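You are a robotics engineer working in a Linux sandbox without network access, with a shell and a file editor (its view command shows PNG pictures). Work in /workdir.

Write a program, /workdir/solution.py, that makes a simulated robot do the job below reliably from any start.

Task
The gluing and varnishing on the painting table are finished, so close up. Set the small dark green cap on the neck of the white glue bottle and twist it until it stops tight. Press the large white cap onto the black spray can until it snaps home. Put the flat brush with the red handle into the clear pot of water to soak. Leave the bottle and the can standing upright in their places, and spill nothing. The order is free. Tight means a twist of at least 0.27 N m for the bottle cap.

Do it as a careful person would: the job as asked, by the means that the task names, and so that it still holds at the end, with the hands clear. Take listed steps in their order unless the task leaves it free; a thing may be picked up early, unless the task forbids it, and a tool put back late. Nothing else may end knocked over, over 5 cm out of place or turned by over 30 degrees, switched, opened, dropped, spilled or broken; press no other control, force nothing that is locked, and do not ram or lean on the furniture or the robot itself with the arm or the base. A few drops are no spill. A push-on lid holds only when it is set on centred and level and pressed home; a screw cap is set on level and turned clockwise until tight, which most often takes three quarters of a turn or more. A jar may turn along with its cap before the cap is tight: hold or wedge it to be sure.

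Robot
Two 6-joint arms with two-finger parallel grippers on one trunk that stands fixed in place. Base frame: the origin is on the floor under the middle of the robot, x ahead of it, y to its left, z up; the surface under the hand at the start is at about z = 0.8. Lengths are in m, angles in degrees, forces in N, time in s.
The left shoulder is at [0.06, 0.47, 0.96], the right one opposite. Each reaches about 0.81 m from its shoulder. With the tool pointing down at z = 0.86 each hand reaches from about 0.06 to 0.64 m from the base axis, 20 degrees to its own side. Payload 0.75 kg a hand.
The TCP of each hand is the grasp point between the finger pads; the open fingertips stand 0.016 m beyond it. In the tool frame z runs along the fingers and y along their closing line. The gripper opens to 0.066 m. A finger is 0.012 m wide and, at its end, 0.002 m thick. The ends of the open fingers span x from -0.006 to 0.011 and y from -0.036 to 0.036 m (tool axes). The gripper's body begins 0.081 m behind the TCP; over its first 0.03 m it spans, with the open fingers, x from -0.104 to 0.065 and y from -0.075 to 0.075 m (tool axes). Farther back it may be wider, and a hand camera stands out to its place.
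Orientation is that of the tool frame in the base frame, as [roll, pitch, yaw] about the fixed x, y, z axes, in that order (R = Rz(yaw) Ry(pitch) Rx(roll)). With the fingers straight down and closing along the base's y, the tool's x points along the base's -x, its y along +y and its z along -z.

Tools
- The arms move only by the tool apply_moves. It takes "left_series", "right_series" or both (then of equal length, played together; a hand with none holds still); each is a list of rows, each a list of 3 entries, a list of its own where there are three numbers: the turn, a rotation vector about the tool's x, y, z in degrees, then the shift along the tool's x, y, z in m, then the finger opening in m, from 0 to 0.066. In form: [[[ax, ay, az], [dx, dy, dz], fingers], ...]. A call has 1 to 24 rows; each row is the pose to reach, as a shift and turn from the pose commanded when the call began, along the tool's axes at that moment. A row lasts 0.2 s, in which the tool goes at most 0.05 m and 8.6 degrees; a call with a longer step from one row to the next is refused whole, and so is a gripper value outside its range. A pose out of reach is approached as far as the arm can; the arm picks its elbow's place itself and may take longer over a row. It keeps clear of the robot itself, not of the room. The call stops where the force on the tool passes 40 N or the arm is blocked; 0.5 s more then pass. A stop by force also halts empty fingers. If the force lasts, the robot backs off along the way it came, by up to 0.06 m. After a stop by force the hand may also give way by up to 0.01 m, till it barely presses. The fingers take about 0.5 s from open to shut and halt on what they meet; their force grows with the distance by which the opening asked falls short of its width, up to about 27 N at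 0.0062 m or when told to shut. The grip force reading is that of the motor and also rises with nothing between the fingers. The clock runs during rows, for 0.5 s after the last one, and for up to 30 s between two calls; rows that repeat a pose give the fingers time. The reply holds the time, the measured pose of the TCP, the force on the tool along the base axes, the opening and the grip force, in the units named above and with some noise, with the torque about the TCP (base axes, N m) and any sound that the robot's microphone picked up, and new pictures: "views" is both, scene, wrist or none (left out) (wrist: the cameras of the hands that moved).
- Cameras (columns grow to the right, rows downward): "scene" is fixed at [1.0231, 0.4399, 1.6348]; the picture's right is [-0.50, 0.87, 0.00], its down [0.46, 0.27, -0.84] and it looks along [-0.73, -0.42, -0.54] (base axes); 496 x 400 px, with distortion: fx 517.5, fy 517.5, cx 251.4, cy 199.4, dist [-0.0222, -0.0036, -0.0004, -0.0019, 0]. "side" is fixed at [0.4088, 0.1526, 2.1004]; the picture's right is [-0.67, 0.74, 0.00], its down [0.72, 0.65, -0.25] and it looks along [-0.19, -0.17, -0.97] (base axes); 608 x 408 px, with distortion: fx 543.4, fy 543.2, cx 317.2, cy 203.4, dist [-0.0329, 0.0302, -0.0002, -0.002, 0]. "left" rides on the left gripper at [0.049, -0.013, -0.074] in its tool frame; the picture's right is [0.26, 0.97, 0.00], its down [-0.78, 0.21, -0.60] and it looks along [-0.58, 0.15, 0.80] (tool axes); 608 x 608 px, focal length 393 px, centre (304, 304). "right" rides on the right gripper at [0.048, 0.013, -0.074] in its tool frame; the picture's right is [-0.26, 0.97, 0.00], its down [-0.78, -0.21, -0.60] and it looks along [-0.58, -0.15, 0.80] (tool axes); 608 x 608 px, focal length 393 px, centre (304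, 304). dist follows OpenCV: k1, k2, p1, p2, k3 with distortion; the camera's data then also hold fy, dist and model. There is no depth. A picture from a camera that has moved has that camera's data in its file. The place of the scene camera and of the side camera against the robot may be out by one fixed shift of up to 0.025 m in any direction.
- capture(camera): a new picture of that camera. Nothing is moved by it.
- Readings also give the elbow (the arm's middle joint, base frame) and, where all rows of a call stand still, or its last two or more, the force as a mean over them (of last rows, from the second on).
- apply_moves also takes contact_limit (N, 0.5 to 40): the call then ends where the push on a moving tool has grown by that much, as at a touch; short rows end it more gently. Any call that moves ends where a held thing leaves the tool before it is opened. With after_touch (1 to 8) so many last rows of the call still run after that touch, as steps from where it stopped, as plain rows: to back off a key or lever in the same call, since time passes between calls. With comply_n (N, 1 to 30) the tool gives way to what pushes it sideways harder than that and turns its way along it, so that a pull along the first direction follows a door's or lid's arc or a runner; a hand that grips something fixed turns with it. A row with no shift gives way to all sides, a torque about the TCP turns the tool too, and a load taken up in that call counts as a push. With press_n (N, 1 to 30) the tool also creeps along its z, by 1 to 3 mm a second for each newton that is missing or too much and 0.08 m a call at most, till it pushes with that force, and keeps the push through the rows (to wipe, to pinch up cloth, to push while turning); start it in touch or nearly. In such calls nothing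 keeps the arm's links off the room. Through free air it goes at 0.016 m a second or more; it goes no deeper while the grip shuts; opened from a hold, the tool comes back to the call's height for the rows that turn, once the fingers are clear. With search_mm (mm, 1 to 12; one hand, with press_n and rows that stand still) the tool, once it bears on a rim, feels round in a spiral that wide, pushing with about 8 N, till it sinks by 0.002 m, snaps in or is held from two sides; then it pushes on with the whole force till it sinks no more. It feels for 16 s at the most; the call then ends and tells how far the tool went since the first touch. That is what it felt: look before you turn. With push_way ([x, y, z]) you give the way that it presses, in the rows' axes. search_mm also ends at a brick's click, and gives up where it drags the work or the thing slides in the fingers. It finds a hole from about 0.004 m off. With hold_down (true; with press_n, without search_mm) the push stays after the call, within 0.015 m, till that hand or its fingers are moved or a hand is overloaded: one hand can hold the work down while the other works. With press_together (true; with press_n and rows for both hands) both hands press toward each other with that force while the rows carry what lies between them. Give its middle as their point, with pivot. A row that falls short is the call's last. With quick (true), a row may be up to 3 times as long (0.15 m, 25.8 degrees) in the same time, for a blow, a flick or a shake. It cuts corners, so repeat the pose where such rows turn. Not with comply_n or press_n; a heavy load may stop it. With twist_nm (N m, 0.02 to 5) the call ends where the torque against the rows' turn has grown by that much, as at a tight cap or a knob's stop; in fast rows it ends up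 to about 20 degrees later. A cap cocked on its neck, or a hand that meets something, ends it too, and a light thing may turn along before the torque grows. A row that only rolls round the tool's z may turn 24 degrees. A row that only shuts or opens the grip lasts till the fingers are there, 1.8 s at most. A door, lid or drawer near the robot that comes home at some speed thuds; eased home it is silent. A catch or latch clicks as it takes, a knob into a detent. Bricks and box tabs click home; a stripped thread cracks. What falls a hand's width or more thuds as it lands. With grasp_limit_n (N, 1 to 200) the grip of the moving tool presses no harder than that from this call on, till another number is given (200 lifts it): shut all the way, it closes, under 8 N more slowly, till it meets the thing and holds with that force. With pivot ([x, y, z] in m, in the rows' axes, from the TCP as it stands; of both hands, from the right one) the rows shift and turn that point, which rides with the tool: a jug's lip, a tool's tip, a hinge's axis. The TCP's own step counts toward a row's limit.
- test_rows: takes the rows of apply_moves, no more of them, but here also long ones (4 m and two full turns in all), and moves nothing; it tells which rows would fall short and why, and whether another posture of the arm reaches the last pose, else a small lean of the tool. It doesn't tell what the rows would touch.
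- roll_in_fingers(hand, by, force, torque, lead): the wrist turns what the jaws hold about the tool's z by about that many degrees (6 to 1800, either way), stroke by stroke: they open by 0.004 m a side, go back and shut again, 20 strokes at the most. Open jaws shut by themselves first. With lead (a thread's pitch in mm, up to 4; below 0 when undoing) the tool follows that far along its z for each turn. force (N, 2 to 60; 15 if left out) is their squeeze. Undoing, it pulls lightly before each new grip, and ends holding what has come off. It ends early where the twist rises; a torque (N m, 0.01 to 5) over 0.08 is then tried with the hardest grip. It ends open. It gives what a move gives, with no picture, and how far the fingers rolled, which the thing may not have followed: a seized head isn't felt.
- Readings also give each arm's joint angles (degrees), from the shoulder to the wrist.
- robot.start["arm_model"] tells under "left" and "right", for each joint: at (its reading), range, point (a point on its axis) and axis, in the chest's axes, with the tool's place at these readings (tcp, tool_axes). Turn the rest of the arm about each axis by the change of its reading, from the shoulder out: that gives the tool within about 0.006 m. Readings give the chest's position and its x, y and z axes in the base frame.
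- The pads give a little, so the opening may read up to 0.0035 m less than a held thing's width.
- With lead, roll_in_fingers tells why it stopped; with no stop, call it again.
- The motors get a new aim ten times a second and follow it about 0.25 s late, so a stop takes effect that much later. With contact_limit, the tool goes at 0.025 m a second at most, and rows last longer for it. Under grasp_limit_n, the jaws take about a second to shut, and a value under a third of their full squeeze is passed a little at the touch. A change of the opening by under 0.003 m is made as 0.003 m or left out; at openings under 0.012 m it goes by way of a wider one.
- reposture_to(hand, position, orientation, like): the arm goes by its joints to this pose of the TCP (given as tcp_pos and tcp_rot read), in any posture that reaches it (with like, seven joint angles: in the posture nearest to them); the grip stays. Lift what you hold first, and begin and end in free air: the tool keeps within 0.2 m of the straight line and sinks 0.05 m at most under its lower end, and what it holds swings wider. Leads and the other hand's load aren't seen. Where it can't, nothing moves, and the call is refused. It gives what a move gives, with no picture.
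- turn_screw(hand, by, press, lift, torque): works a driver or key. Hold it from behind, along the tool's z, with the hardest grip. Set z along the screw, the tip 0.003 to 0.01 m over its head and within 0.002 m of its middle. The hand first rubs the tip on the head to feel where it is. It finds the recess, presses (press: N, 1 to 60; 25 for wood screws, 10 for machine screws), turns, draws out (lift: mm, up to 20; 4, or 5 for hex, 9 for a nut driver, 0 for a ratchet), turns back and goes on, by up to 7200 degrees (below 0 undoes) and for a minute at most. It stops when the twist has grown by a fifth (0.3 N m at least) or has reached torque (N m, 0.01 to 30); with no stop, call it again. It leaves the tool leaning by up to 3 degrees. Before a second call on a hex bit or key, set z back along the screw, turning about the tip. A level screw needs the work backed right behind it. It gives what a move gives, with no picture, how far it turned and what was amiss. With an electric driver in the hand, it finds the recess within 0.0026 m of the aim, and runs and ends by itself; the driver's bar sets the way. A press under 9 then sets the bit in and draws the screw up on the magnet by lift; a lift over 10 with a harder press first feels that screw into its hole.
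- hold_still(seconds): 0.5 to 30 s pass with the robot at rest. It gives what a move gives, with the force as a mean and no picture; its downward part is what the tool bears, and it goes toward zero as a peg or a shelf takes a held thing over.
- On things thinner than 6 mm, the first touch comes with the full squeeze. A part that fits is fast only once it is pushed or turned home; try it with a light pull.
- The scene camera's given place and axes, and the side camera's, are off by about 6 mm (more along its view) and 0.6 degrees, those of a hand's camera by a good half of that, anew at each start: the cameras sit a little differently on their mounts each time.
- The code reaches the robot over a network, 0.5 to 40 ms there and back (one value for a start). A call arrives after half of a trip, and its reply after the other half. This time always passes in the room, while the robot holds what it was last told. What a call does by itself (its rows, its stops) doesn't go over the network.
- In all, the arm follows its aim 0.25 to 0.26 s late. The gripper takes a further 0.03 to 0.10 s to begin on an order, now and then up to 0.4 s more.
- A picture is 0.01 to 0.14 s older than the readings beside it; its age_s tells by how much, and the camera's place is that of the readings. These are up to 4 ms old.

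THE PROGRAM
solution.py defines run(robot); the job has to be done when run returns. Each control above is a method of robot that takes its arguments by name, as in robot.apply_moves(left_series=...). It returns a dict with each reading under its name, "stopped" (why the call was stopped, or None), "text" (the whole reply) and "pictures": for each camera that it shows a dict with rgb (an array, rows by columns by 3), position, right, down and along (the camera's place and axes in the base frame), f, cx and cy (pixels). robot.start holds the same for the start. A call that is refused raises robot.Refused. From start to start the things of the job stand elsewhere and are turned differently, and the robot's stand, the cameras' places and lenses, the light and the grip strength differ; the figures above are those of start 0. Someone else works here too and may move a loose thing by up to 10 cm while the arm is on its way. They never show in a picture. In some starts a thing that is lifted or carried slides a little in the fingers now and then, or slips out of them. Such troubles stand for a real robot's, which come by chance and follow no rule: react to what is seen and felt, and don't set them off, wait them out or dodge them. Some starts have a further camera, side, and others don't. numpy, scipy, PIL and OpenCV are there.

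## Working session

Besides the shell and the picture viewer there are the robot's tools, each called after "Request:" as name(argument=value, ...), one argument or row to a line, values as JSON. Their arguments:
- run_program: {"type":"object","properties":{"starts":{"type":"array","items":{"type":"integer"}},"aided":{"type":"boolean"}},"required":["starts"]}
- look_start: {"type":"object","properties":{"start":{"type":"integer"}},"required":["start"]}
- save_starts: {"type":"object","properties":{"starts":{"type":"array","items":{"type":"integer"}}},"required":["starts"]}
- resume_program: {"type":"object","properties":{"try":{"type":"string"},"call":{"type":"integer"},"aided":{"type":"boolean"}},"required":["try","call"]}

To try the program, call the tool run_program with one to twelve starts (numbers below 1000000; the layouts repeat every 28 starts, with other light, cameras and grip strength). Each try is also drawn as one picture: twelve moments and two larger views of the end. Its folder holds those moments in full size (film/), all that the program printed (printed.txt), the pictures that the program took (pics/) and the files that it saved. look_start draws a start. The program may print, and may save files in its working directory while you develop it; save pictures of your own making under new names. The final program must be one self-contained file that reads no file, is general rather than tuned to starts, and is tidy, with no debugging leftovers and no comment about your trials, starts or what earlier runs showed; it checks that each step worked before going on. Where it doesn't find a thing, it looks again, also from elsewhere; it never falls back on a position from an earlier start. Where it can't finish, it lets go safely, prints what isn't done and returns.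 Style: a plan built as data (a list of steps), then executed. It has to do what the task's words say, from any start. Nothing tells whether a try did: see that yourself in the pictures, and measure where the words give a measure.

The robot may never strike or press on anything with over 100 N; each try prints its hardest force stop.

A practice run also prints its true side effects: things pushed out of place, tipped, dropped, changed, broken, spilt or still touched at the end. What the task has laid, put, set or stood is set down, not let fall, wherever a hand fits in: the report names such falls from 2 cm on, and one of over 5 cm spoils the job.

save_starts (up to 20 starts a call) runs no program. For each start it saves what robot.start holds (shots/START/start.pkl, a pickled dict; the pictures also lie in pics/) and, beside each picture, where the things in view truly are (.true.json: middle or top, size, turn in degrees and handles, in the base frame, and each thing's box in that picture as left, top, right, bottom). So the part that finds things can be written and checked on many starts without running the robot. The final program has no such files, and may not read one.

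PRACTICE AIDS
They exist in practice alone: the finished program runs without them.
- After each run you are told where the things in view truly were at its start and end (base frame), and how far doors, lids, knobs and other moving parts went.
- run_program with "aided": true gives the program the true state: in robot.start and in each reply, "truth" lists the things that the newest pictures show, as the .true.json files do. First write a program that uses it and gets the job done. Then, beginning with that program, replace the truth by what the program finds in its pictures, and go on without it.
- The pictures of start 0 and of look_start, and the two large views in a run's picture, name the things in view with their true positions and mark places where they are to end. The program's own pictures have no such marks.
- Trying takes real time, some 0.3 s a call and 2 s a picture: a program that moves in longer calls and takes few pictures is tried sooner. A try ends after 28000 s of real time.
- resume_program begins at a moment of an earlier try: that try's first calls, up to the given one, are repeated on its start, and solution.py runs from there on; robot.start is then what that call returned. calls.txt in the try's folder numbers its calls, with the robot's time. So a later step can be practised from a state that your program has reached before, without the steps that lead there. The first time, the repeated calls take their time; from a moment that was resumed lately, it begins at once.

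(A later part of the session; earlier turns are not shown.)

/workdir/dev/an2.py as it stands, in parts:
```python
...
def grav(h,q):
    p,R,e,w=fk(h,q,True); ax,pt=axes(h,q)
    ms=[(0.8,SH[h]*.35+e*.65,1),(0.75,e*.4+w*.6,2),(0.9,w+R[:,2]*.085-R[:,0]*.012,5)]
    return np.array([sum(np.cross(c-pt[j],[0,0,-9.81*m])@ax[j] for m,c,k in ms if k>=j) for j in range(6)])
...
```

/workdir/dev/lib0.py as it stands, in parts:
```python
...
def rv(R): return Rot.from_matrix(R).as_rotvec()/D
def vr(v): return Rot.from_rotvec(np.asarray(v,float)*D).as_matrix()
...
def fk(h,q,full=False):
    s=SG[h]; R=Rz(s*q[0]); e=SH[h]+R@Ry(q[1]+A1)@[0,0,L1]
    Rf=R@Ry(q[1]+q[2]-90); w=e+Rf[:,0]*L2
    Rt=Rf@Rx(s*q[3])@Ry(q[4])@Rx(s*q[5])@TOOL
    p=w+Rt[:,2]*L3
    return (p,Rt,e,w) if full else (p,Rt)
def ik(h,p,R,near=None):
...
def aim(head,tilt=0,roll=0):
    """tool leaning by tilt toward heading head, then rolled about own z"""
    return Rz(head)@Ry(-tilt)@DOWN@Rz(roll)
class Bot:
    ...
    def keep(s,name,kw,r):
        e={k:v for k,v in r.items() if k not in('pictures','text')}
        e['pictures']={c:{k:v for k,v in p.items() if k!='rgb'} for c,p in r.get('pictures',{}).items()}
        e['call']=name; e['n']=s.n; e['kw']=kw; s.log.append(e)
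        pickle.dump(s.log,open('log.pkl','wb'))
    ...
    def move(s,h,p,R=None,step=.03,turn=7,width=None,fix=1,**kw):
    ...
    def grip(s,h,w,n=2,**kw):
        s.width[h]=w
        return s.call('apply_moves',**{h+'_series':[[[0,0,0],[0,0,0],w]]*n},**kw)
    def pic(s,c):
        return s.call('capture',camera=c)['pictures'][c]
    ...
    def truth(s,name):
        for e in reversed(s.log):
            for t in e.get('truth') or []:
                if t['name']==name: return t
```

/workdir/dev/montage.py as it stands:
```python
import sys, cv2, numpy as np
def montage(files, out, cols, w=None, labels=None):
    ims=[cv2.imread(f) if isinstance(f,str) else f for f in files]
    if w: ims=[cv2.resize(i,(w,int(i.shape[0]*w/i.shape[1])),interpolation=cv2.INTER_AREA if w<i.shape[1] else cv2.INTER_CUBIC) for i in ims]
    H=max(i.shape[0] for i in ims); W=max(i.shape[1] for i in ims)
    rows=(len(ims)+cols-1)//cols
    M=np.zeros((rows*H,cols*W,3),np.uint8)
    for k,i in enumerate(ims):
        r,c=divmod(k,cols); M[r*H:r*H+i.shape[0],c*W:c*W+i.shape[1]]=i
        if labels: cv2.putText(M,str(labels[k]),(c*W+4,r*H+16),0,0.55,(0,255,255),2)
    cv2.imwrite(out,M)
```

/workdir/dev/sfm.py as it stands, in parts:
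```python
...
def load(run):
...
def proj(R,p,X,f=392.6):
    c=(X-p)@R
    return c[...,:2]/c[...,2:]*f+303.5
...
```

```bash
cd /workdir/dev; cat > cal0.py <<'E'
from an2 import *
def features(v):
    im=cv2.imread(v['file']); g=cv2.cvtColor(im,cv2.COLOR_BGR2GRAY)
    k,d=cv2.SIFT_create(1500,contrastThreshold=0.015,enable_precise_upscale=True).detectAndCompute(g,None)
    v['uv']=np.array([x.pt for x in k]); v['d']=np.sqrt(d/d.sum(1,keepdims=True))
    c=cv2.blur(im,(11,11))[v['uv'][:,1].astype(int),v['uv'][:,0].astype(int)].astype(float)+1
    v['wood']=(c[:,2]>1.15*c[:,0])&(c[:,2]>90)
def match(a,b):
    S=a['d']@b['d'].T; k=S.argmax(1); s=np.partition(S,-2,axis=1)[:,-2:]
    ok=(np.sqrt(np.maximum(2-2*s[:,1],0))<.75*np.sqrt(2-2*s[:,0]))&(S.argmax(0)[k]==np.arange(len(k)))
    ok&=np.linalg.norm(a['uv']-b['uv'][k],axis=1)>4
    ia=np.nonzero(ok)[0]; return ia,k[ia]
def prep(run):
    views,log=load(run); views=[v for v in views if v['cam'] in('left','right')]
    cam={}
    for h in SH:
        A=[];B=[]
        for v in views:
            if v['cam']==h:
                p=np.array(v['read'][h+'_tcp_pos']); R=rpy(v['read'][h+'_tcp_rot']); A.append(R.T@v['R']); B.append(R.T@(v['p']-p))
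        cam[h]=(Rot.from_matrix(A).mean().as_matrix(),np.mean(B,0))
    for v in views:
        h=v['cam']; R=v['R']@cam[h][0].T; p=v['p']-R@cam[h][1]; v['q']=ik(h,p,R,np.delete(v['read'][h+'_joint angles'],2)); v['g']=grav(h,v['q'])
    return views,cam,log
SIG=np.r_[.7,.7,.7,2.5,2.5,2.5, .0,.15,.2,.5,.5,0, 3.5,3.5,3.5,.4,.4,.4]
def campose(v,cam,y):
    h=v['cam']; p,R=fk(h,v['q']+y[:6]+y[6:12]*(v['g']-[0,4,3.7,0,0,0]))
    return p+R@(cam[h][1]+y[12:15]*1e-3),R@vr(y[15:18])@cam[h][0]
def calibrate(views,cam,plane=True,c0=303.5):
    I,J,U,V,W=[],[],[],[],[]
    for i,a in enumerate(views):
        for j,b in enumerate(views[:i]):
            if np.linalg.norm(a['p']-b['p'])<.02: continue
            ia,ib=match(a,b)
            if len(ia)<12: continue
            k=np.random.default_rng(0).permutation(len(ia))[:120]; ia,ib=ia[k],ib[k]
            I+=[i]*len(ia); J+=[j]*len(ia); U+=list(a['uv'][ia]); V+=list(b['uv'][ib]); W+=list(a['wood'][ia]&b['wood'][ib])
    I,J,W=map(np.array,(I,J,W)); U,V=[np.c_[(np.array(u)-c0)/392.6,np.ones(len(u))] for u in (U,V)]
    U,V=[u/np.linalg.norm(u,axis=1,keepdims=True) for u in(U,V)]
    def res(x):
        y=x[:36].reshape(2,18)*SIG
        P=[campose(v,cam,y[int(v['cam']=='right')]) for v in views]; p=np.array([a[0] for a in P]); R=np.array([a[1] for a in P])
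        a=np.einsum('nij,nj->ni',R[I],U); b=np.einsum('nij,nj->ni',R[J],V); t=p[J]-p[I]; tn=t/np.linalg.norm(t,axis=1,keepdims=True)
        na,nb=np.cross(tn,a),np.cross(tn,b)
        e=(na*b).sum(1)/np.sqrt((na**2).sum(1)+(nb**2).sum(1))*392.6
        z=.8+x[36]*.003
        la=(z-p[I,2])/np.minimum(a[:,2],-.05); c=p[I]+a*la[:,None]-p[J]; c/=np.linalg.norm(c,axis=1,keepdims=True)
        f=(np.cross(c,b)*nb).sum(1)/np.linalg.norm(nb,axis=1)*392.6*.7
        return np.r_[e,f[W]] if plane else e
    x=np.zeros(37)
    for sc in (16,8,4,2,1,.7,.5,.5,.5,.5):
        r=res(x); Jm=np.stack([(res(x+d*1e-3)-r)/1e-3 for d in np.eye(37)],1)
        w=1/(1+(r/sc)**2)**2/max(sc,1.5)**2
        H=Jm.T@(Jm*w[:,None])+np.eye(37); x=x-np.linalg.solve(H,Jm.T@(w*r)+x)
    r=res(x)
    return x[:36].reshape(2,18)*SIG,x[36]*3,(len(I),W.sum(),np.median(abs(r[:len(I)])),np.median(abs(r[len(I):])))
if __name__=='__main__':
  for run in sys.argv[1:]:
    views,cam,log=prep(run)
    for v in views: features(v)
    for pl in (False,True):
        t=time.time(); Y,z,st=calibrate(views,cam,pl); print(run,pl,z,st,time.time()-t); print(Y)
    pickle.dump((Y,cam),open(run+'/cal.pkl','wb'))
    rng=np.random.default_rng(0)
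    for k in range(5):
        sub=[v for h in SH for v in rng.choice([v for v in views if v['cam']==h],6,replace=False)]
        Y2,z,st=calibrate(sub,cam); o=[]
        for i,(h,p) in enumerate((('left',[.34,.18,.82]),('right',[.36,-.26,.84]))):
            v=dict(cam=h,q=ik(h,p,aim(0))); v['g']=grav(h,v['q'])
            a,b=[fk(h,v['q']+y[:6]+y[6:12]*(v['g']-[0,4,3.7,0,0,0])) for y in (Y[i],Y2[i])]
            o+=[(b[0]-a[0])*1e3,rv(b[1]@a[1].T)]
        print(*o,st[:2])
E
python3 cal0.py ../runs/004_start1 ../runs/004_start30
```

```text
../runs/004_start1 False 0.0 (57330, np.int64(21974), np.float64(0.2424679936318718), np.float64(nan)) 24.039696216583252
[[ 0.26 -0.23  0.25 -1.13  0.77 -0.51  0.    0.   -0.08  0.09  0.14  0.    1.45  4.63  1.44  0.11 -0.28 -0.04]
 [-0.01 -0.36  0.59  0.45 -0.57 -0.91  0.   -0.01  0.02 -0.02  0.01  0.   -3.63 -1.43  0.86  0.06  0.18 -0.02]]
../runs/004_start1 True 1.0521921159696268 (57330, np.int64(21974), np.float64(0.24490703034873454), np.float64(0.47060995084941903)) 24.139869928359985
[[ 0.25 -0.21  0.27 -1.13  0.8  -0.49  0.    0.01 -0.08  0.1   0.08  0.    1.38  4.62  1.11  0.11 -0.27 -0.04]
 [ 0.   -0.39  0.62  0.47 -0.59 -0.93  0.   -0.01 -0.01 -0.04  0.03  0.   -3.13 -1.33  1.15  0.08  0.11 -0.02]]
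[ 0.95 -0.99  0.05] [-0.1  -0.05  0.01] [1.44 0.21 0.16] [-0.07  0.05 -0.06] (2177, np.int64(827))
[ 0.7  -1.27 -0.08] [-0.03 -0.05 -0.05] [0.95 0.61 0.25] [ 0.02  0.01 -0.04] (2225, np.int64(711))
[ 1.06 -0.48 -0.2 ] [-0.09 -0.06  0.01] [ 1.05  0.05 -0.35] [-0.01  0.09 -0.05] (2476, np.int64(891))
[ 0.79 -0.46  0.28] [-0.05 -0.02  0.01] [ 0.53  0.56 -0.66] [-0.1   0.12  0.05] (2459, np.int64(503))
[ 1.61  0.15 -0.43] [-0.04 -0.06  0.18] [ 0.85 -0.02 -0.96] [-0.01  0.09 -0.12] (2706, np.int64(588))
../runs/004_start30 False 0.0 (52797, np.int64(21453), np.float64(0.26228609937330616), np.float64(nan)) 23.355809688568115
[[-0.53  0.02 -0.22  1.32 -0.51  1.14  0.    0.01 -0.03  0.07  0.05  0.   -1.19 -3.43  2.84 -0.22 -0.16  0.01]
 [-0.85  0.09 -0.1   2.76 -0.74 -2.74  0.    0.01 -0.02 -0.1  -0.05  0.    2.27  2.23 -6.28  0.03 -0.06 -0.09]]
../runs/004_start30 True 1.6577709070296516 (52797, np.int64(21453), np.float64(0.2642665123777716), np.float64(0.45035499295737536)) 23.032066583633423
[[-0.53 -0.06 -0.18  1.32 -0.49  1.12  0.    0.01 -0.06  0.07  0.07  0.   -0.91 -3.46  3.11 -0.23 -0.2   0.01]
 [-0.85  0.01 -0.05  2.77 -0.72 -2.74  0.    0.01 -0.03 -0.09 -0.04  0.    2.29  2.25 -6.22  0.03 -0.06 -0.09]]
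[ 0.19  0.23 -0.52] [ 0.03 -0.04 -0.11] [-0.03  0.25  1.67] [ 0.11 -0.08 -0.15] (1857, np.int64(693))
[ 0.07 -0.05 -0.57] [ 0.02 -0.02 -0.08] [1.   0.4  2.17] [ 0.05 -0.15  0.04] (1987, np.int64(653))
[-0.64 -0.28  0.11] [-0.04 -0.08 -0.03] [-0.26  0.26  0.93] [-0.   -0.06  0.07] (2207, np.int64(908))
[-0.21  0.19 -1.27] [0.02 0.02 0.04] [0.58 0.11 0.71] [ 0.04 -0.07  0.02] (2416, np.int64(658))
[-0.6  -0.06  0.05] [ 0.02 -0.05 -0.4 ] [-0.51  2.13  2.02] [ 0.06 -0.18  0.35] (2527, np.int64(688))
numpy/_core/fromnumeric.py:3860: RuntimeWarning: Mean of empty slice.
  return _methods._mean(a, axis=axis, dtype=dtype,
numpy/_core/_methods.py:144: RuntimeWarning: invalid value encountered in scalar divide
  ret = ret.dtype.type(ret / rcount)
```

```bash
cd /workdir; cat > dev/lib1.py <<'E'
from lib0 import *
from an2 import grav
CAL={1:'/workdir/runs/004_start1/cal.pkl',30:'/workdir/runs/004_start30/cal.pkl'}
class Bot2(Bot):
    def __init__(s,robot,start):
        s.out=open('dev.txt','w'); Bot.__init__(s,robot); Y,s.cam=pickle.load(open(CAL[start],'rb')); s.Y=dict(left=Y[0],right=Y[1])
    def say(s,*a):
        print(*[np.round(x,4).tolist() if isinstance(x,np.ndarray) else x for x in a],file=s.out,flush=True)
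    def dq(s,h,q): y=s.Y[h]; return y[:6]+y[6:12]*(grav(h,q)-[0,4,3.7,0,0,0])
    def tq(s,h): q=ik(h,*Bot.pose(s,h),s.q(h)); return q+s.dq(h,q)
    def pose(s,h): return fk(h,s.tq(h))
    def rows(s,h,p,R,step=.03,turn=7,width=None,n=None):
        q=ik(h,p,R,s.q(h)); assert q is not None,(h,p)
        p,R=fk(h,q-s.dq(h,q)); p0,R0=Bot.pose(s,h); dp=R0.T@(np.asarray(p)-p0); dr=rv(R0.T@R)
        n=n or max(1,int(np.ceil(max(np.linalg.norm(dp)/step,np.linalg.norm(dr)/turn))))
        if width is not None: s.width[h]=width
        return [[(dr*i/n).tolist(),(dp*i/n).tolist(),s.width[h]] for i in range(1,n+1)]
    def call(s,name,**kw):
        r=getattr(s.r,name)(**kw); s.n+=1
        if 'left_tcp_pos' in r: s.last=r
        s.keep(name,kw,r)
        keys=('time_s','tcp_pos','tcp_rot','wrist_force','mean force','moment','gripper_width','grasp_force','joint angles','elbow','chest','joints allow','taken')
        x=[l for l in r['text'].split('\n') if not any(k in l.split(':')[0] for k in keys)]
        if x: s.say('   >>',s.n,name,x)
        return r
    def show(s,h,tag=''):
        l=s.last; p,R=s.pose(h)
        s.say(s.n,tag,h[0],'t',l['time_s'],'p',p,'z',R[:,2].round(3),'q6',l[h+'_joint angles'][-1],'F',l[h+'_wrist_force'],'M',l[h+'_moment'],'w',l[h+'_gripper_width'],'g',l[h+'_grasp_force'])
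    def tell(s,*names):
        for n in names:
            t=s.truth(n); s.say('      ',n,t['centre'],t.get('yaw'),t.get('tilt'),t.get('foot_top_z'),t.get('now',''))
    def fine(s,h,p,R,tol=.0007,n=6,gain=1.):
        for i in range(n):
            p0,R0=s.pose(h); e=np.asarray(p)-p0; er=rv(R@R0.T); s.say('     err',(e*1e3).round(1),er.round(1))
            if np.linalg.norm(e)<tol and np.linalg.norm(er)<.5: break
            s.call('apply_moves',**{h+'_series':s.rows(h,p0+e*gain,vr(er*gain)@R0)})
E
cat > solution.py <<'E'
import sys; sys.path.insert(0,'/workdir/dev')
from lib1 import *
def run(robot):
    b=Bot2(robot,1)
    def look(h,pts):
        for p,R in pts:
            b.move(h,p,R,fix=0); b.fine(h,p,R); b.pic(h); b.show(h)
    b.move('right',[.31,-.40,1.1],aim(60),fix=0)
    look('right',[([.31,-.37,.85],aim(90,45)),([.31,-.33,.84],aim(90,50)),([.33,-.33,.95],aim(70,45)),([.36,-.27,.95],aim(60,50)),([.385,-.22,1.03],aim(60,50)),([.385,-.21,1.08],aim(60,10))])
    b.move('right',[.3,-.2,1.12],aim(40),fix=0)
    look('right',[([.32,-.08,.96],aim(50,30)),([.33,-.1,.88],aim(55,45))])
    b.move('right',[.28,-.2,1.12],aim(40),fix=0)
    b.move('left',[.30,.36,1.1],aim(-50),fix=0)
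    look('left',[([.38,.31,.97],aim(-80,50)),([.38,.33,.89],aim(-80,50)),([.29,.22,.825],aim(-90,45)),([.29,.17,.87],aim(-90,0)),([.31,.04,.89],aim(-90,0))])
    b.grip('left',0); b.pic('left')
E
```

```text
(no output)
```

Request:
run_program(
  starts=[1],
  aided=true,
)

```text
start 1: the program ran to its end; ended at 81 s after 98 calls; force stops 0; side effects: none; picture: runs/005_start1/film.png
truly, at the start (base frame, m): glue bottle middle [0.396, 0.223, 0.878], turned 85.0 degrees; spray can middle [0.415, -0.164, 0.905], turned -87.0 degrees; small brush middle [0.321, -0.005, 0.805], turned 90.0 degrees; brush pot middle [0.404, 0.009, 0.86], turned -3.0 degrees; spray nozzle middle [0.415, -0.164, 1.022], slid to -0.0 (shut 0.0, open 0.003); bottle cap middle [0.29, 0.18, 0.809], turned -90.0 degrees; spray can cap middle [0.31, -0.26, 0.827], turned -90.0 degrees
truly, at the end (base frame, m): glue bottle middle [0.396, 0.223, 0.878], turned 85.0 degrees; spray can middle [0.415, -0.164, 0.905], turned -87.0 degrees; small brush middle [0.321, -0.005, 0.805], turned 90.0 degrees; brush pot middle [0.405, 0.0, 0.86], turned 6.0 degrees; bottle cap middle [0.29, 0.18, 0.809], turned -90.0 degrees; spray nozzle middle [0.415, -0.164, 1.022], slid to -0.0 (shut 0.0, open 0.003); spray can cap middle [0.31, -0.26, 0.827], turned -90.0 degrees
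truly, parts that move: spray nozzle slides from 0 (shut) to 3 (open) mm: -0 at the start, -0 to -0 on the way, -0 at the end
```

```bash
cd /workdir; head -42 runs/005_start1/dev.txt | cut -c1-150; python3 - <<'E'
import sys,glob,cv2; sys.path.insert(0,'dev')
from montage import montage
f=sorted(glob.glob('runs/005_start1/pics/*.png'))[4:]
print(len(f))
f=[f[i] for i in (0,1,3,4,5,6,8,9,10,11,12,13)]
montage([cv2.imread(x)[::-1,::-1].copy() for x in f],'view/a.png',4,w=480,labels=[x[-14:-4] for x in f])
E
```

```text
     err [-4.8, -0.6, -7.3] [-0.0, 1.6, -0.8]
     err [-0.7, -0.1, 0.3] [-0.4, 0.3, 0.1]
     err [0.3, 0.5, 1.2] [-0.1, 0.0, 0.2]
     err [0.8, 0.5, 1.5] [-0.0, -0.2, 0.1]
     err [1.3, 0.2, 1.7] [-0.0, -0.6, 0.3]
     err [2.6, -0.9, 2.2] [0.2, -0.8, -0.2]
9  r t 9.4 p [0.308, -0.3692, 0.848] z [-0.009, 0.706, -0.708] q6 -141.9 F [-3.1, 2.0, -5.2] M [-0.2, -0.02, -0.01] w 0.066 g 0.0
     err [-7.9, 2.6, -8.7] [0.3, 2.0, 0.2]
     err [-0.6, -0.3, 1.0] [-0.3, -0.1, 0.3]
     err [0.8, -0.0, 1.6] [-0.2, -0.3, 0.0]
     err [1.4, -0.9, 2.4] [0.1, -0.4, -0.1]
     err [2.4, -0.5, 2.7] [0.3, -0.7, -0.1]
     err [2.5, 0.1, 2.4] [0.1, -0.7, -0.1]
17  r t 14.8 p [0.3096, -0.33, 0.8395] z [0.003, 0.768, -0.64] q6 -148.7 F [5.3, 0.4, -8.7] M [-0.23, -0.03, -0.01] w 0.066 g 0.0
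     err [3.5, -0.7, 1.4] [-0.0, -0.3, -0.1]
     err [-1.2, 0.1, -3.5] [0.3, 0.6, -0.0]
     err [-1.7, 0.3, -4.6] [0.0, 0.7, 0.0]
     err [-2.9, 0.1, -3.8] [-0.2, 1.0, -0.2]
     err [-1.2, 0.4, 0.1] [-0.1, 0.3, 0.1]
     err [0.0, 0.9, 1.7] [0.1, -0.4, 0.3]
25  r t 20.5 p [0.3291, -0.3301, 0.9483] z [0.237, 0.663, -0.71] q6 -103.2 F [2.0, 0.1, 1.7] M [-0.22, -0.24, -0.27] w 0.066 g 0.1
     err [5.5, 1.0, 1.1] [0.2, -0.2, -0.8]
     err [0.5, -0.6, 0.1] [-0.2, -0.1, -0.2]
     err [-2.5, -0.5, -0.9] [-0.3, 0.2, 0.8]
     err [0.1, -0.6, 1.0] [0.4, 0.1, -0.2]
     err [-0.4, 0.2, 0.4] [0.1, -0.1, 0.1]
31  r t 24.7 p [0.3604, -0.2702, 0.9496] z [0.383, 0.662, -0.644] q6 -100.6 F [-3.8, 2.2, 0.7] M [-0.26, -0.19, -0.28] w 0.066 g 0.0
     err [-1.3, 3.5, 10.1] [0.2, -1.0, 0.3]
     err [-0.8, -1.1, 2.3] [0.3, -0.4, -0.2]
     err [0.5, -0.9, -3.1] [0.0, 0.0, -0.3]
     err [-0.4, -1.6, -4.8] [-0.4, 0.3, -0.1]
     err [-0.2, -0.3, -2.4] [-0.4, 0.4, 0.0]
     err [0.2, 1.1, 0.7] [0.0, 0.3, 0.2]
39  r t 30.7 p [0.3839, -0.2214, 1.0287] z [0.386, 0.661, -0.644] q6 -66.4 F [-3.2, 0.2, -5.3] M [0.09, -0.29, -0.29] w 0.066 g 0.1
     err [1.4, 0.8, -4.4] [-0.4, 0.6, -0.0]
     err [-0.1, -0.2, -0.5] [0.3, -0.2, -0.1]
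42  r t 33.2 p [0.3851, -0.2098, 1.0805] z [0.083, 0.145, -0.986] q6 -22.4 F [-12.5, -9.5, -9.0] M [0.27, -0.25, 0.0] w 0.066 g 0.1
     err [-1.2, 1.4, -22.4] [-1.5, 1.3, 0.4]
     err [-0.6, -0.0, -1.0] [-0.1, 0.3, 0.0]
     err [0.5, -0.7, 2.2] [0.1, 0.1, 0.0]
     err [0.8, -0.3, 2.6] [0.2, -0.0, 0.0]
     err [1.2, 0.8, 3.3] [0.4, -0.5, 0.1]
14
```

View /workdir/view/a.png

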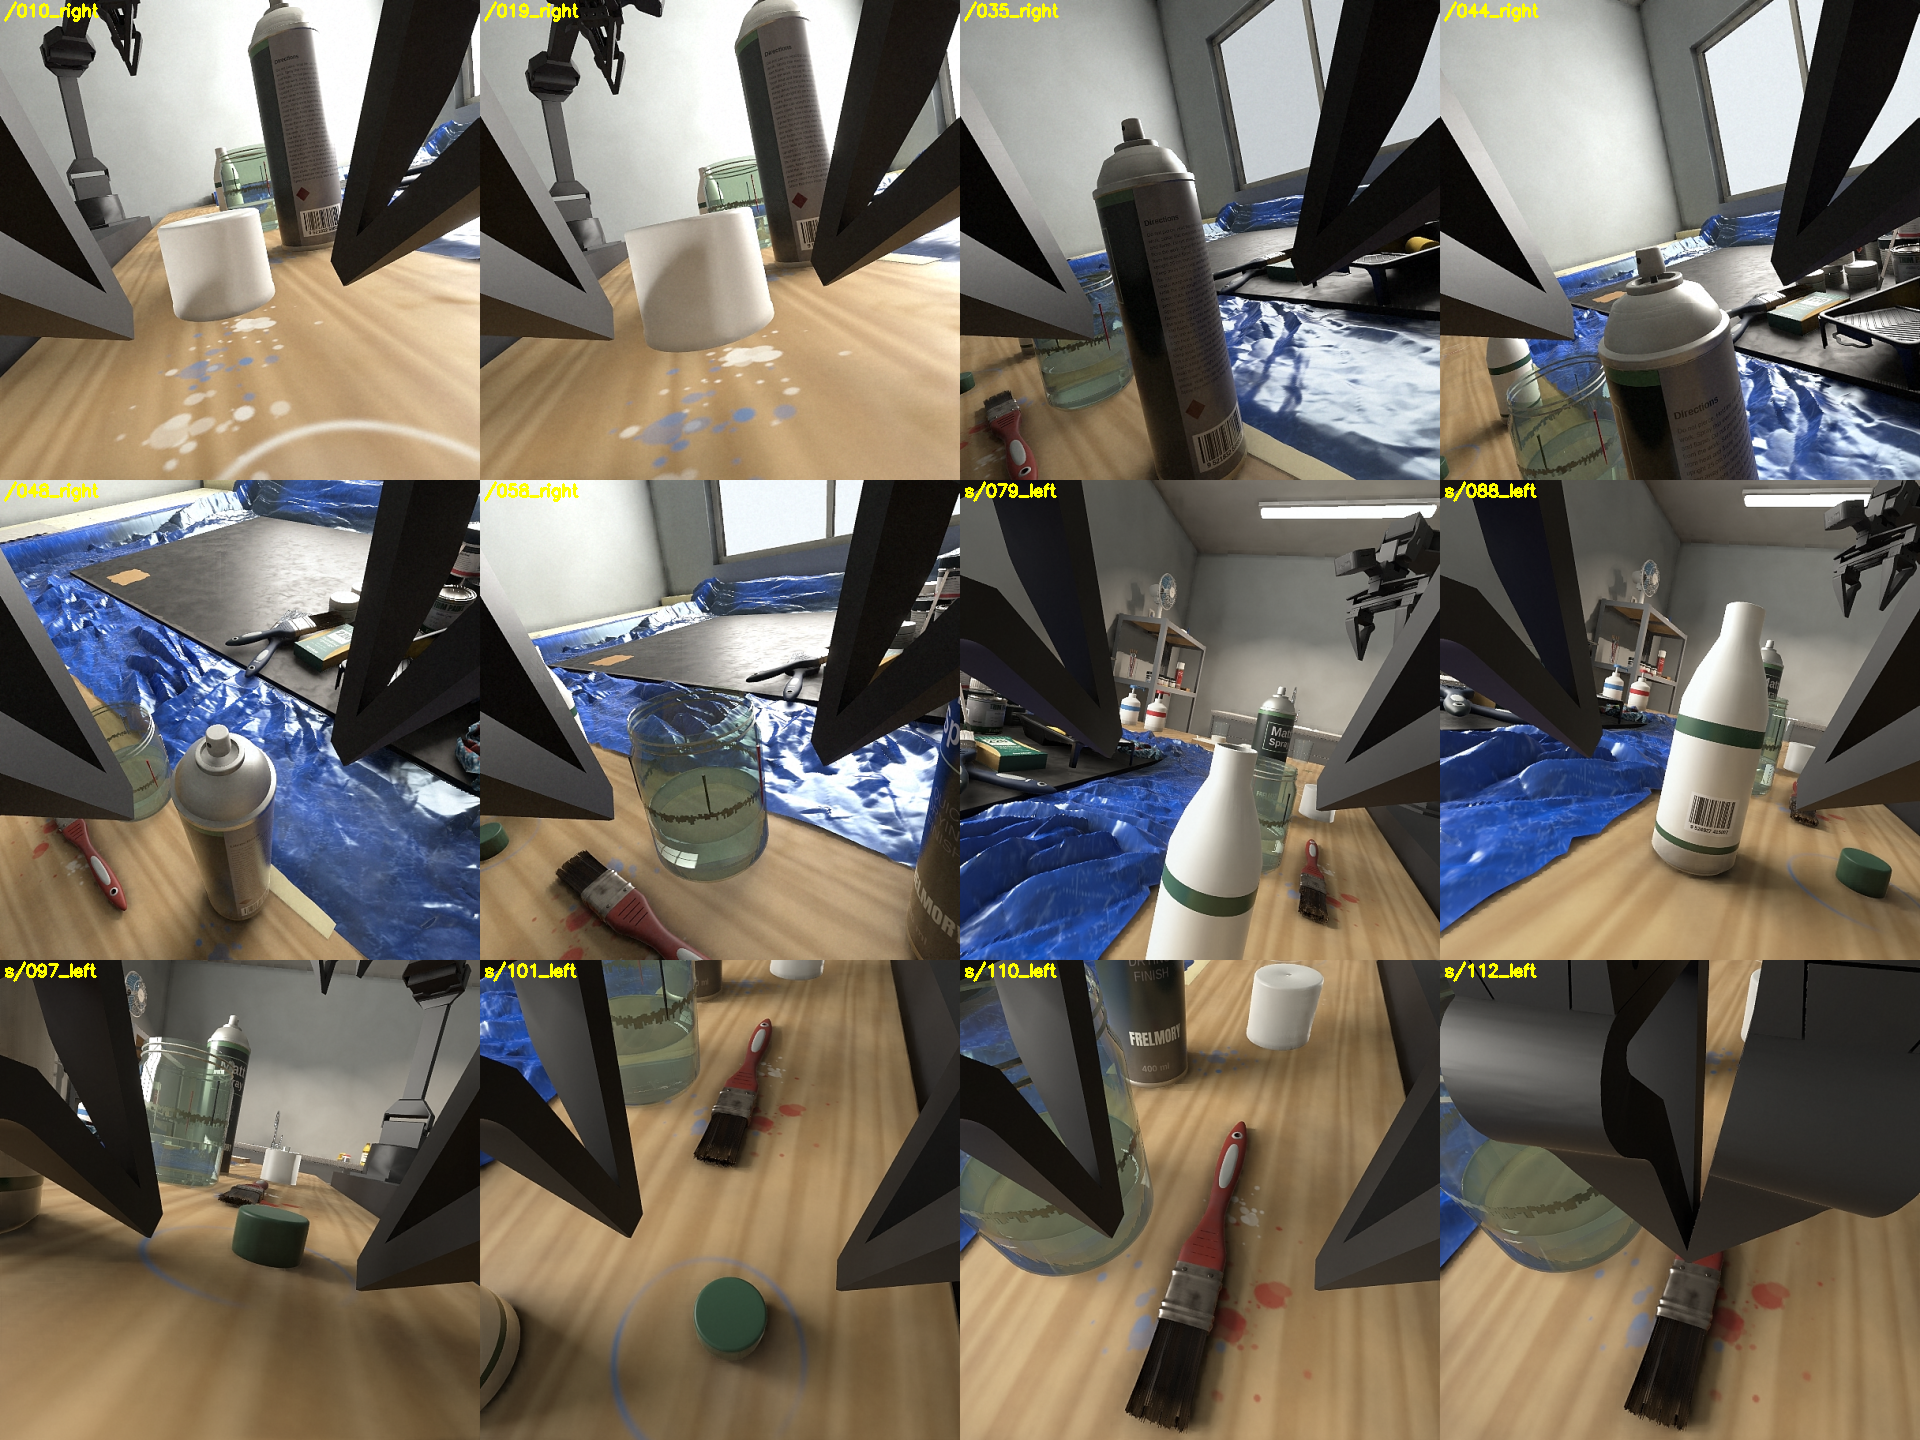

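```bash
cd /workdir/dev; cat > prof.py <<'E'
from cal0 import *
from montage import montage
run='../runs/005_start1'
views,cam,log=prep(run); Y,cam0=pickle.load(open('../runs/004_start1/cal.pkl','rb'))
for v in views:
    h=v['cam']; R=v['R']@cam0[h][0].T; p=v['p']-R@cam0[h][1]; v['q']=ik(h,p,R,v['q']); v['g']=grav(h,v['q'])
    v['pt'],v['Rt']=campose(v,cam0,Y[int(h=='right')])
def sect(v,c,z0,z1,hw,s):
    d=np.r_[np.array(c)-v['pt'][:2],0]; d/=np.linalg.norm(d); u=np.array([d[1],-d[0],0])
    a,z=np.meshgrid(np.arange(-hw,hw,1/s)*1e-3,np.arange(z1,z0,-1/s)*1e-3)
    X=np.r_[c,.8]+a[...,None]*u+z[...,None]*[0,0,1]
    uv=proj(v['Rt'],v['pt'],X).astype(np.float32); im=cv2.remap(cv2.imread(v['file']),uv[...,0],uv[...,1],cv2.INTER_CUBIC)
    im=(255*(im/255.)**.75).astype(np.uint8)
    for x in range(-hw//10*10,hw,10):
        for z in range(z0//10*10,z1,10): cv2.circle(im,(int((x+hw)*s),int((z1-z)*s)),1,(0,0,255) if x else (255,0,255),-1)
    for z in range(z0//10*10,z1,10): cv2.putText(im,str(z),(0,int((z1-z)*s)+4),0,.4,(0,255,255))
    print(v['file'][-13:],'cam z %.0f dist %.0f'%((v['pt'][2]-.8)*1e3,np.linalg.norm(np.array(c)-v['pt'][:2])*1e3))
    return im
if __name__=='__main__':
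    V=views[2:]
    montage([sect(V[1],[.31,-.26],-15,75,45,5),sect(V[4],[.415,-.164],160,250,45,5),sect(V[8],[.396,.223],80,170,45,5),sect(V[10],[.29,.18],-10,35,22,10),
      sect(V[9],[.396,.223],-10,170,90,2.5),sect(V[3],[.415,-.164],-10,240,125,1.8),sect(V[10],[.404,.009],-10,140,75,3),sect(V[7],[.404,.009],-10,140,75,3)],'../view/a.png',4)
E
python3 prof.py
```

```text
019_right.png cam z 52 dist 155
044_right.png cam z 242 dist 150
/079_left.png cam z 179 dist 176
/097_left.png cam z 40 dist 128
/088_left.png cam z 97 dist 196
035_right.png cam z 163 dist 204
/097_left.png cam z 40 dist 323
067_right.png cam z 101 dist 214
```

View /workdir/view/a.png

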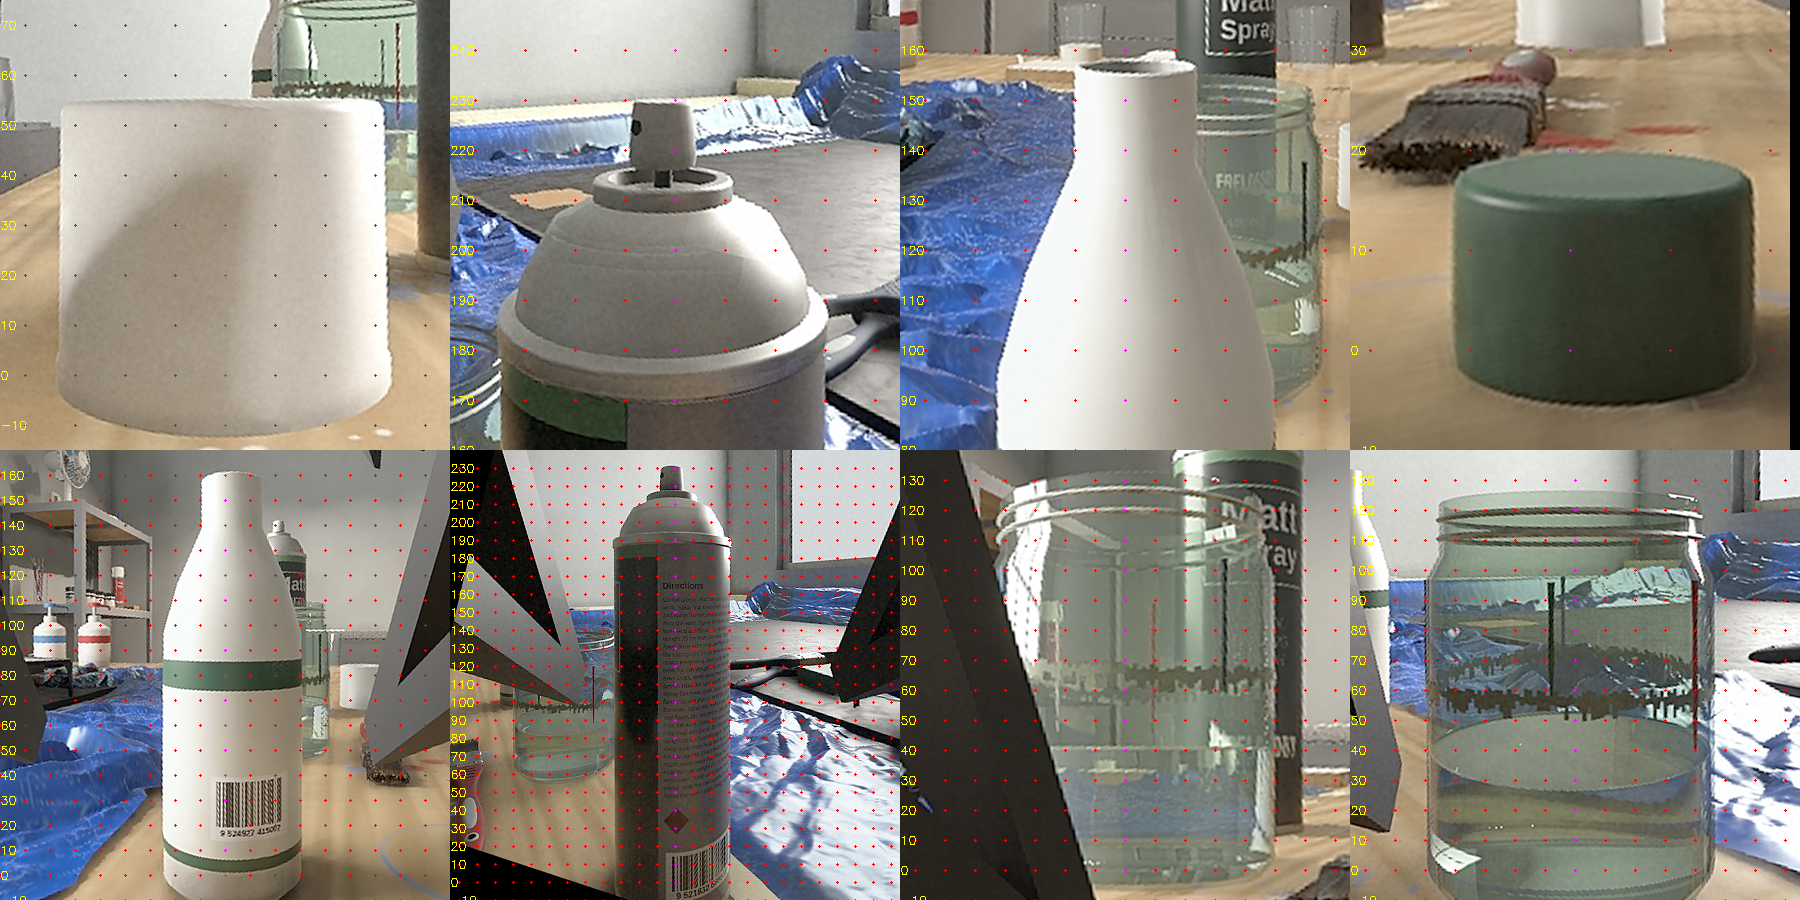

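```bash
cd /workdir; cat > solution.py <<'E'
import sys; sys.path.insert(0,'/workdir/dev')
from lib1 import *
def run(robot):
    b=Bot2(robot,1); h='left'
    b.move(h,[.39,.22,1.08],aim(-40),fix=0)
    p0,R0=Bot.pose(b,h); q0=ik(h,p0,R0)
    def rep(tag):
        p,R=Bot.pose(b,h); b.say(tag,b.last['time_s'],(R0.T@(p-p0)*1e3).round(1),(ik(h,p,R)-q0).round(2),b.last[h+'_wrist_force'])
    def wait(ts):
        for t in ts: b.call('hold_still',seconds=t); rep('   w')
    def step(d,n=1):
        b.call('apply_moves',left_series=[[[0,0,0],[x*1e-3*(i+1)/n for x in d],.066] for i in range(n)]); rep(str(d))
    wait([.5,.5,1,2,4,8,16])
    for d in ([0,0,2],[0,0,2],[0,0,-2],[2,0,0],[0,2,0]):
        step(d); wait([1,2,8])
    step([0,0,30],5); wait([1,2,8,20])
    step([0,0,-30],5); wait([1,2,8,20])
    for k in range(2):
        rows=[[[0,0,0],[0,0,a*1e-3],.066] for a in (8,-8,6,-6,4,-4,2,-2,0,0)]
        b.call('apply_moves',left_series=rows); rep('dither'); wait([4])
E
```

```text
(no output)
```

Request:
run_program(
  starts=[1],
  aided=true,
)

```text
start 1: the program ran to its end; ended at 187 s after 42 calls; force stops 0; side effects: none; picture: runs/006_start1/film.png
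truly, at the start (base frame, m): glue bottle middle [0.396, 0.223, 0.878], turned 85.0 degrees; spray can middle [0.415, -0.164, 0.905], turned -87.0 degrees; small brush middle [0.321, -0.005, 0.805], turned 90.0 degrees; brush pot middle [0.404, 0.009, 0.86], turned -3.0 degrees; spray nozzle middle [0.415, -0.164, 1.022], slid to -0.0 (shut 0.0, open 0.003); bottle cap middle [0.29, 0.18, 0.809], turned -90.0 degrees; spray can cap middle [0.31, -0.26, 0.827], turned -90.0 degrees
truly, at the end (base frame, m): glue bottle middle [0.396, 0.223, 0.878], turned 85.0 degrees; spray can middle [0.415, -0.164, 0.905], turned -87.0 degrees; small brush middle [0.321, -0.005, 0.805], turned 90.0 degrees; brush pot middle [0.404, 0.009, 0.86], turned -3.0 degrees; spray nozzle middle [0.415, -0.164, 1.022], slid to -0.0 (shut 0.0, open 0.003); bottle cap middle [0.29, 0.18, 0.809], turned -90.0 degrees; spray can cap middle [0.31, -0.26, 0.827], turned -90.0 degrees
truly, parts that move: spray nozzle slides from 0 (shut) to 3 (open) mm: -0 at the start, -0 to -0 on the way, -0 at the end
```

```bash
cd /workdir; cat $(ls -d runs/* | tail -1)/dev.txt | cut -c1-150
```

```text
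   w 2.8 [-0.9, 0.8, -0.2] [-0.1, 0.14, -0.23, 0.01, -0.0, -0.2] [-13.7, 8.7, -7.0]
   w 3.8 [-1.2, 0.8, -0.3] [-0.11, 0.11, -0.21, 0.01, -0.1, -0.21] [-12.0, 8.4, -6.9]
   w 5.3 [-1.5, 0.9, -0.5] [-0.12, 0.18, -0.35, 0.01, -0.03, -0.12] [-11.1, 7.2, -6.5]
   w 7.8 [-1.8, 1.0, -0.8] [-0.14, 0.18, -0.4, 0.01, -0.08, -0.14] [-9.4, 6.2, -4.9]
   w 12.3 [-2.2, 1.1, -0.8] [-0.15, 0.27, -0.53, 0.01, -0.04, -0.15] [-7.0, 4.3, -2.0]
   w 20.9 [-2.8, 1.5, -0.6] [-0.2, 0.33, -0.56, 0.02, -0.16, -0.2] [-4.7, 3.7, -1.9]
   w 37.4 [-3.2, 1.4, 0.1] [-0.24, 0.47, -0.63, 0.12, -0.13, -0.23] [-3.1, 1.5, -0.1]
[0, 0, 2] 38.1 [-3.6, 1.5, 0.2] [-0.24, 0.55, -0.72, 0.12, -0.12, -0.23] [4.8, -3.8, 7.4]
   w 39.6 [-3.5, 1.4, 0.6] [-0.22, 0.53, -0.62, 0.12, -0.2, -0.21] [4.4, -2.8, 6.2]
   w 42.1 [-3.5, 1.4, 1.2] [-0.22, 0.59, -0.59, 0.11, -0.19, -0.21] [2.9, -1.9, 4.4]
   w 50.6 [-3.4, 1.2, 2.2] [-0.19, 0.62, -0.43, 0.11, -0.28, -0.18] [0.4, -0.3, 2.0]
[0, 0, 2] 51.4 [-4.1, 1.4, 3.9] [-0.21, 0.64, -0.14, 0.11, -0.69, -0.21] [6.2, -3.9, 7.2]
   w 52.9 [-3.5, 1.2, 4.7] [-0.18, 0.58, 0.1, 0.11, -0.77, -0.19] [6.1, -4.9, 7.4]
   w 55.4 [-3.4, 1.1, 5.2] [-0.17, 0.54, 0.25, 0.11, -0.88, -0.28] [3.9, -2.7, 5.3]
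   w 63.9 [-3.4, 1.0, 6.2] [-0.15, 0.59, 0.38, 0.1, -0.96, -0.26] [2.2, -0.9, 2.9]
[0, 0, -2] 64.6 [-2.9, 0.9, 5.2] [-0.13, 0.59, 0.18, 0.1, -0.66, -0.24] [-10.6, 8.0, -10.1]
   w 66.1 [-3.1, 0.8, 4.9] [-0.13, 0.63, 0.07, 0.1, -0.59, -0.23] [-6.6, 4.2, -5.2]
   w 68.6 [-3.2, 1.0, 4.8] [-0.15, 0.59, 0.11, 0.1, -0.69, -0.25] [-5.2, 4.3, -3.1]
   w 77.2 [-3.5, 1.0, 4.0] [-0.16, 0.58, -0.04, 0.11, -0.64, -0.26] [-2.6, 2.1, -2.8]
[2, 0, 0] 77.9 [-2.7, 1.1, 6.1] [-0.16, 0.66, 0.25, 0.09, -0.6, -0.26] [9.8, -7.9, 7.6]
   w 79.4 [-2.4, 1.0, 6.4] [-0.15, 0.68, 0.28, 0.08, -0.55, -0.25] [6.2, -6.1, 5.4]
   w 81.9 [-2.3, 0.9, 6.5] [-0.13, 0.64, 0.35, 0.08, -0.59, -0.24] [6.3, -4.3, 3.8]
   w 90.4 [-1.9, 0.6, 6.4] [-0.09, 0.56, 0.45, 0.08, -0.6, -0.19] [1.8, -1.9, 0.6]
[0, 2, 0] 91.2 [-1.9, 2.0, 6.5] [-0.29, 0.5, 0.56, 0.09, -0.74, -0.39] [0.0, -0.7, -0.5]
   w 92.7 [-1.9, 2.1, 6.4] [-0.31, 0.51, 0.53, 0.09, -0.72, -0.41] [-0.4, -1.3, -1.0]
   w 95.2 [-1.9, 2.3, 6.3] [-0.33, 0.51, 0.5, 0.09, -0.7, -0.43] [1.1, -0.7, -0.4]
   w 103.7 [-1.7, 2.4, 5.8] [-0.34, 0.41, 0.55, 0.09, -0.75, -0.35] [1.3, -0.3, -0.6]
[0, 0, 30] 105.2 [-2.8, 2.9, 37.1] [-0.37, 0.49, 6.43, 0.18, -6.5, -0.51] [11.1, -7.8, 6.2]
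   w 106.7 [-2.3, 2.9, 37.6] [-0.36, 0.46, 6.57, 0.17, -6.51, -0.5] [10.7, -6.7, 6.3]
   w 109.2 [-2.2, 2.8, 37.8] [-0.35, 0.42, 6.65, 0.17, -6.56, -0.49] [8.5, -5.9, 4.1]
   w 117.8 [-1.8, 2.4, 37.8] [-0.3, 0.35, 6.75, 0.17, -6.59, -0.44] [4.0, -3.0, 2.5]
   w 138.3 [-1.7, 2.1, 37.2] [-0.22, 0.17, 6.88, 0.08, -6.74, -0.46] [1.2, -0.5, 0.1]
[0, 0, -30] 139.8 [-0.5, 1.8, 6.5] [-0.27, 0.13, 1.06, 0.09, -0.98, -0.48] [-8.9, 6.8, -9.3]
   w 141.3 [-0.8, 2.0, 5.9] [-0.3, 0.14, 0.94, 0.1, -0.96, -0.52] [-7.9, 5.7, -7.2]
   w 143.8 [-1.0, 2.1, 5.4] [-0.32, 0.19, 0.78, 0.1, -0.85, -0.53] [-7.7, 4.2, -5.9]
   w 152.4 [-1.5, 2.4, 4.4] [-0.35, 0.23, 0.52, 0.1, -0.74, -0.46] [-2.7, 0.8, -1.8]
   w 172.9 [-1.5, 2.6, 4.1] [-0.39, 0.25, 0.44, 0.1, -0.68, -0.5] [-0.2, -0.1, -0.1]
dither 175.4 [-1.6, 2.7, 3.7] [-0.4, 0.2, 0.43, 0.11, -0.72, -0.51] [7.1, -4.6, 6.6]
   w 179.9 [-1.2, 2.4, 4.7] [-0.36, 0.17, 0.67, 0.1, -0.83, -0.47] [5.2, -3.4, 3.5]
dither 182.4 [-1.0, 2.6, 6.2] [-0.38, 0.18, 0.94, 0.1, -1.01, -0.49] [0.2, 0.6, -1.0]
   w 186.9 [-1.2, 2.6, 6.0] [-0.38, 0.22, 0.86, 0.1, -0.96, -0.49] [-1.9, 1.3, -1.4]
```

```bash
cd /workdir; cat > solution.py <<'E'
import sys; sys.path.insert(0,'/workdir/dev')
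from lib1 import *
def run(robot):
    b=Bot2(robot,1); rng=np.random.default_rng(0); rec=[]
    C={h:Bot.pose(b,h) for h in SH}
    def go(Q,n):
        kw={}
        for h in SH:
            p,R=fk(h,Q[h]); p0,R0=C[h]; dp=R0.T@(p-p0); dr=rv(R0.T@R); C[h]=(p,R)
            kw[h+'_series']=[[(dr*i/n).tolist(),(dp*i/n).tolist(),.066] for i in range(1,n+1)]
        b.call('apply_moves',**kw); rec.append((dict(Q),n,b.log[-1]))
    for z,x,t in ((1.08,.39,0),(1.1,.25,0),(1.12,.42,30)):
        Q0={'left':ik('left',[x,.25,z],aim(-35,t)),'right':ik('right',[x,-.25,z],aim(35,t))}
        go(Q0,12); d=np.zeros(6)
        for k in range(40):
            d=.8*d+rng.normal(size=6)*rng.choice([.15,.4,.8])*(rng.random(6)<.7)
            go({h:Q0[h]+d for h in SH},1)
    pickle.dump(rec,open('rec.pkl','wb'))
E
cat > dev/an4.py <<'E'
from an2 import *
import cv2
def refine(h,e):
    q=np.delete(e[h+'_joint angles'],2); p=np.array(e[h+'_tcp_pos']); R=rpy(e[h+'_tcp_rot'])
    f=lambda x: np.r_[(x-q)/.04,(fk(h,x)[0]-p)/1e-4,rv(fk(h,x)[1]@R.T)/.04]
    return least_squares(f,q).x
ims=[]
for run in sys.argv[1:]:
  rec=pickle.load(open(run+'/rec.pkl','rb'))
  for h in SH:
    c=np.array([r[0][h] for r in rec]); a=np.array([refine(h,r[2]) for r in rec]); n=np.array([r[1] for r in rec])
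    row=[]
    for j in range(6):
        im=np.full((300,300,3),255,np.uint8); cv2.line(im,(150,0),(150,300),(200,200,200)); cv2.line(im,(0,150),(300,150),(200,200,200))
        for t in (-1,-.5,.5,1): cv2.line(im,(0,int(150+t*100)),(300,int(150+t*100)),(235,235,235)); cv2.line(im,(int(150+t*100),0),(int(150+t*100),300),(235,235,235))
        for k in range(1,len(c)):
            if n[k]==1: cv2.circle(im,(int(150+100*(c[k,j]-a[k-1,j])),int(150-100*(a[k,j]-a[k-1,j]))),2,[(255,0,0),(0,160,0),(0,0,255)][k//41],-1)
        row.append(im)
    ims.append(np.hstack(row))
cv2.imwrite('../view/a.png',np.vstack(ims))
E
```

```text
(no output)
```

Request:
run_program(
  starts=[1,30],
  aided=true,
)

```text
start 1: the program ran to its end; ended at 98 s after 123 calls; force stops 0; side effects: none; picture: runs/007_start1/film.png
truly, at the start (base frame, m): glue bottle middle [0.396, 0.223, 0.878], turned 85.0 degrees; spray can middle [0.415, -0.164, 0.905], turned -87.0 degrees; small brush middle [0.321, -0.005, 0.805], turned 90.0 degrees; brush pot middle [0.404, 0.009, 0.86], turned -3.0 degrees; spray nozzle middle [0.415, -0.164, 1.022], slid to -0.0 (shut 0.0, open 0.003); bottle cap middle [0.29, 0.18, 0.809], turned -90.0 degrees; spray can cap middle [0.31, -0.26, 0.827], turned -90.0 degrees
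truly, at the end (base frame, m): glue bottle middle [0.396, 0.223, 0.878], turned 85.0 degrees; spray can middle [0.415, -0.164, 0.905], turned -87.0 degrees; small brush middle [0.321, -0.005, 0.805], turned 90.0 degrees; brush pot middle [0.404, 0.009, 0.86], turned -3.0 degrees; spray nozzle middle [0.415, -0.164, 1.022], slid to -0.0 (shut 0.0, open 0.003); spray can cap middle [0.31, -0.26, 0.827], turned -90.0 degrees; bottle cap middle [0.29, 0.18, 0.809], turned -90.0 degrees; cotton rag middle [0.769, -0.3, 0.825], its own corners [[0.72, -0.279, 0.815], [0.719, -0.289, 0.815], [0.815, -0.339, 0.82], [0.82, -0.265, 0.825]], 31% lying open
truly, parts that move: spray nozzle slides from 0 (shut) to 3 (open) mm: -0 at the start, -0 to -0 on the way, -0 at the end

start 30: the program ran to its end; ended at 100 s after 123 calls; force stops 0; side effects: none; picture: runs/007_start30/film.png
truly, at the start (base frame, m): glue bottle middle [0.427, 0.229, 0.878], turned 172.0 degrees; spray can middle [0.464, -0.196, 0.905], turned 35.0 degrees; small brush middle [0.31, 0.044, 0.805], turned 71.0 degrees; brush pot middle [0.435, 0.003, 0.86], turned -16.0 degrees; spray nozzle middle [0.464, -0.196, 1.022], slid to -0.0 (shut 0.0, open 0.003); bottle cap middle [0.34, 0.18, 0.809], turned -90.0 degrees; spray can cap middle [0.36, -0.26, 0.827], turned -90.0 degrees
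truly, at the end (base frame, m): glue bottle middle [0.427, 0.229, 0.878], turned 172.0 degrees; spray can middle [0.464, -0.196, 0.905], turned 35.0 degrees; small brush middle [0.31, 0.044, 0.805], turned 71.0 degrees; brush pot middle [0.435, 0.003, 0.86], turned -16.0 degrees; spray nozzle middle [0.464, -0.196, 1.022], slid to -0.0 (shut 0.0, open 0.003); spray can cap middle [0.36, -0.26, 0.827], turned -90.0 degrees; bottle cap middle [0.34, 0.18, 0.809], turned -90.0 degrees
truly, parts that move: spray nozzle slides from 0 (shut) to 3 (open) mm: -0 at the start, -0 to -0 on the way, -0 at the end
```

```bash
cd /workdir/dev; python3 an4.py $(ls -d ../runs/* | tail -2)
```

```text
(no output)
```

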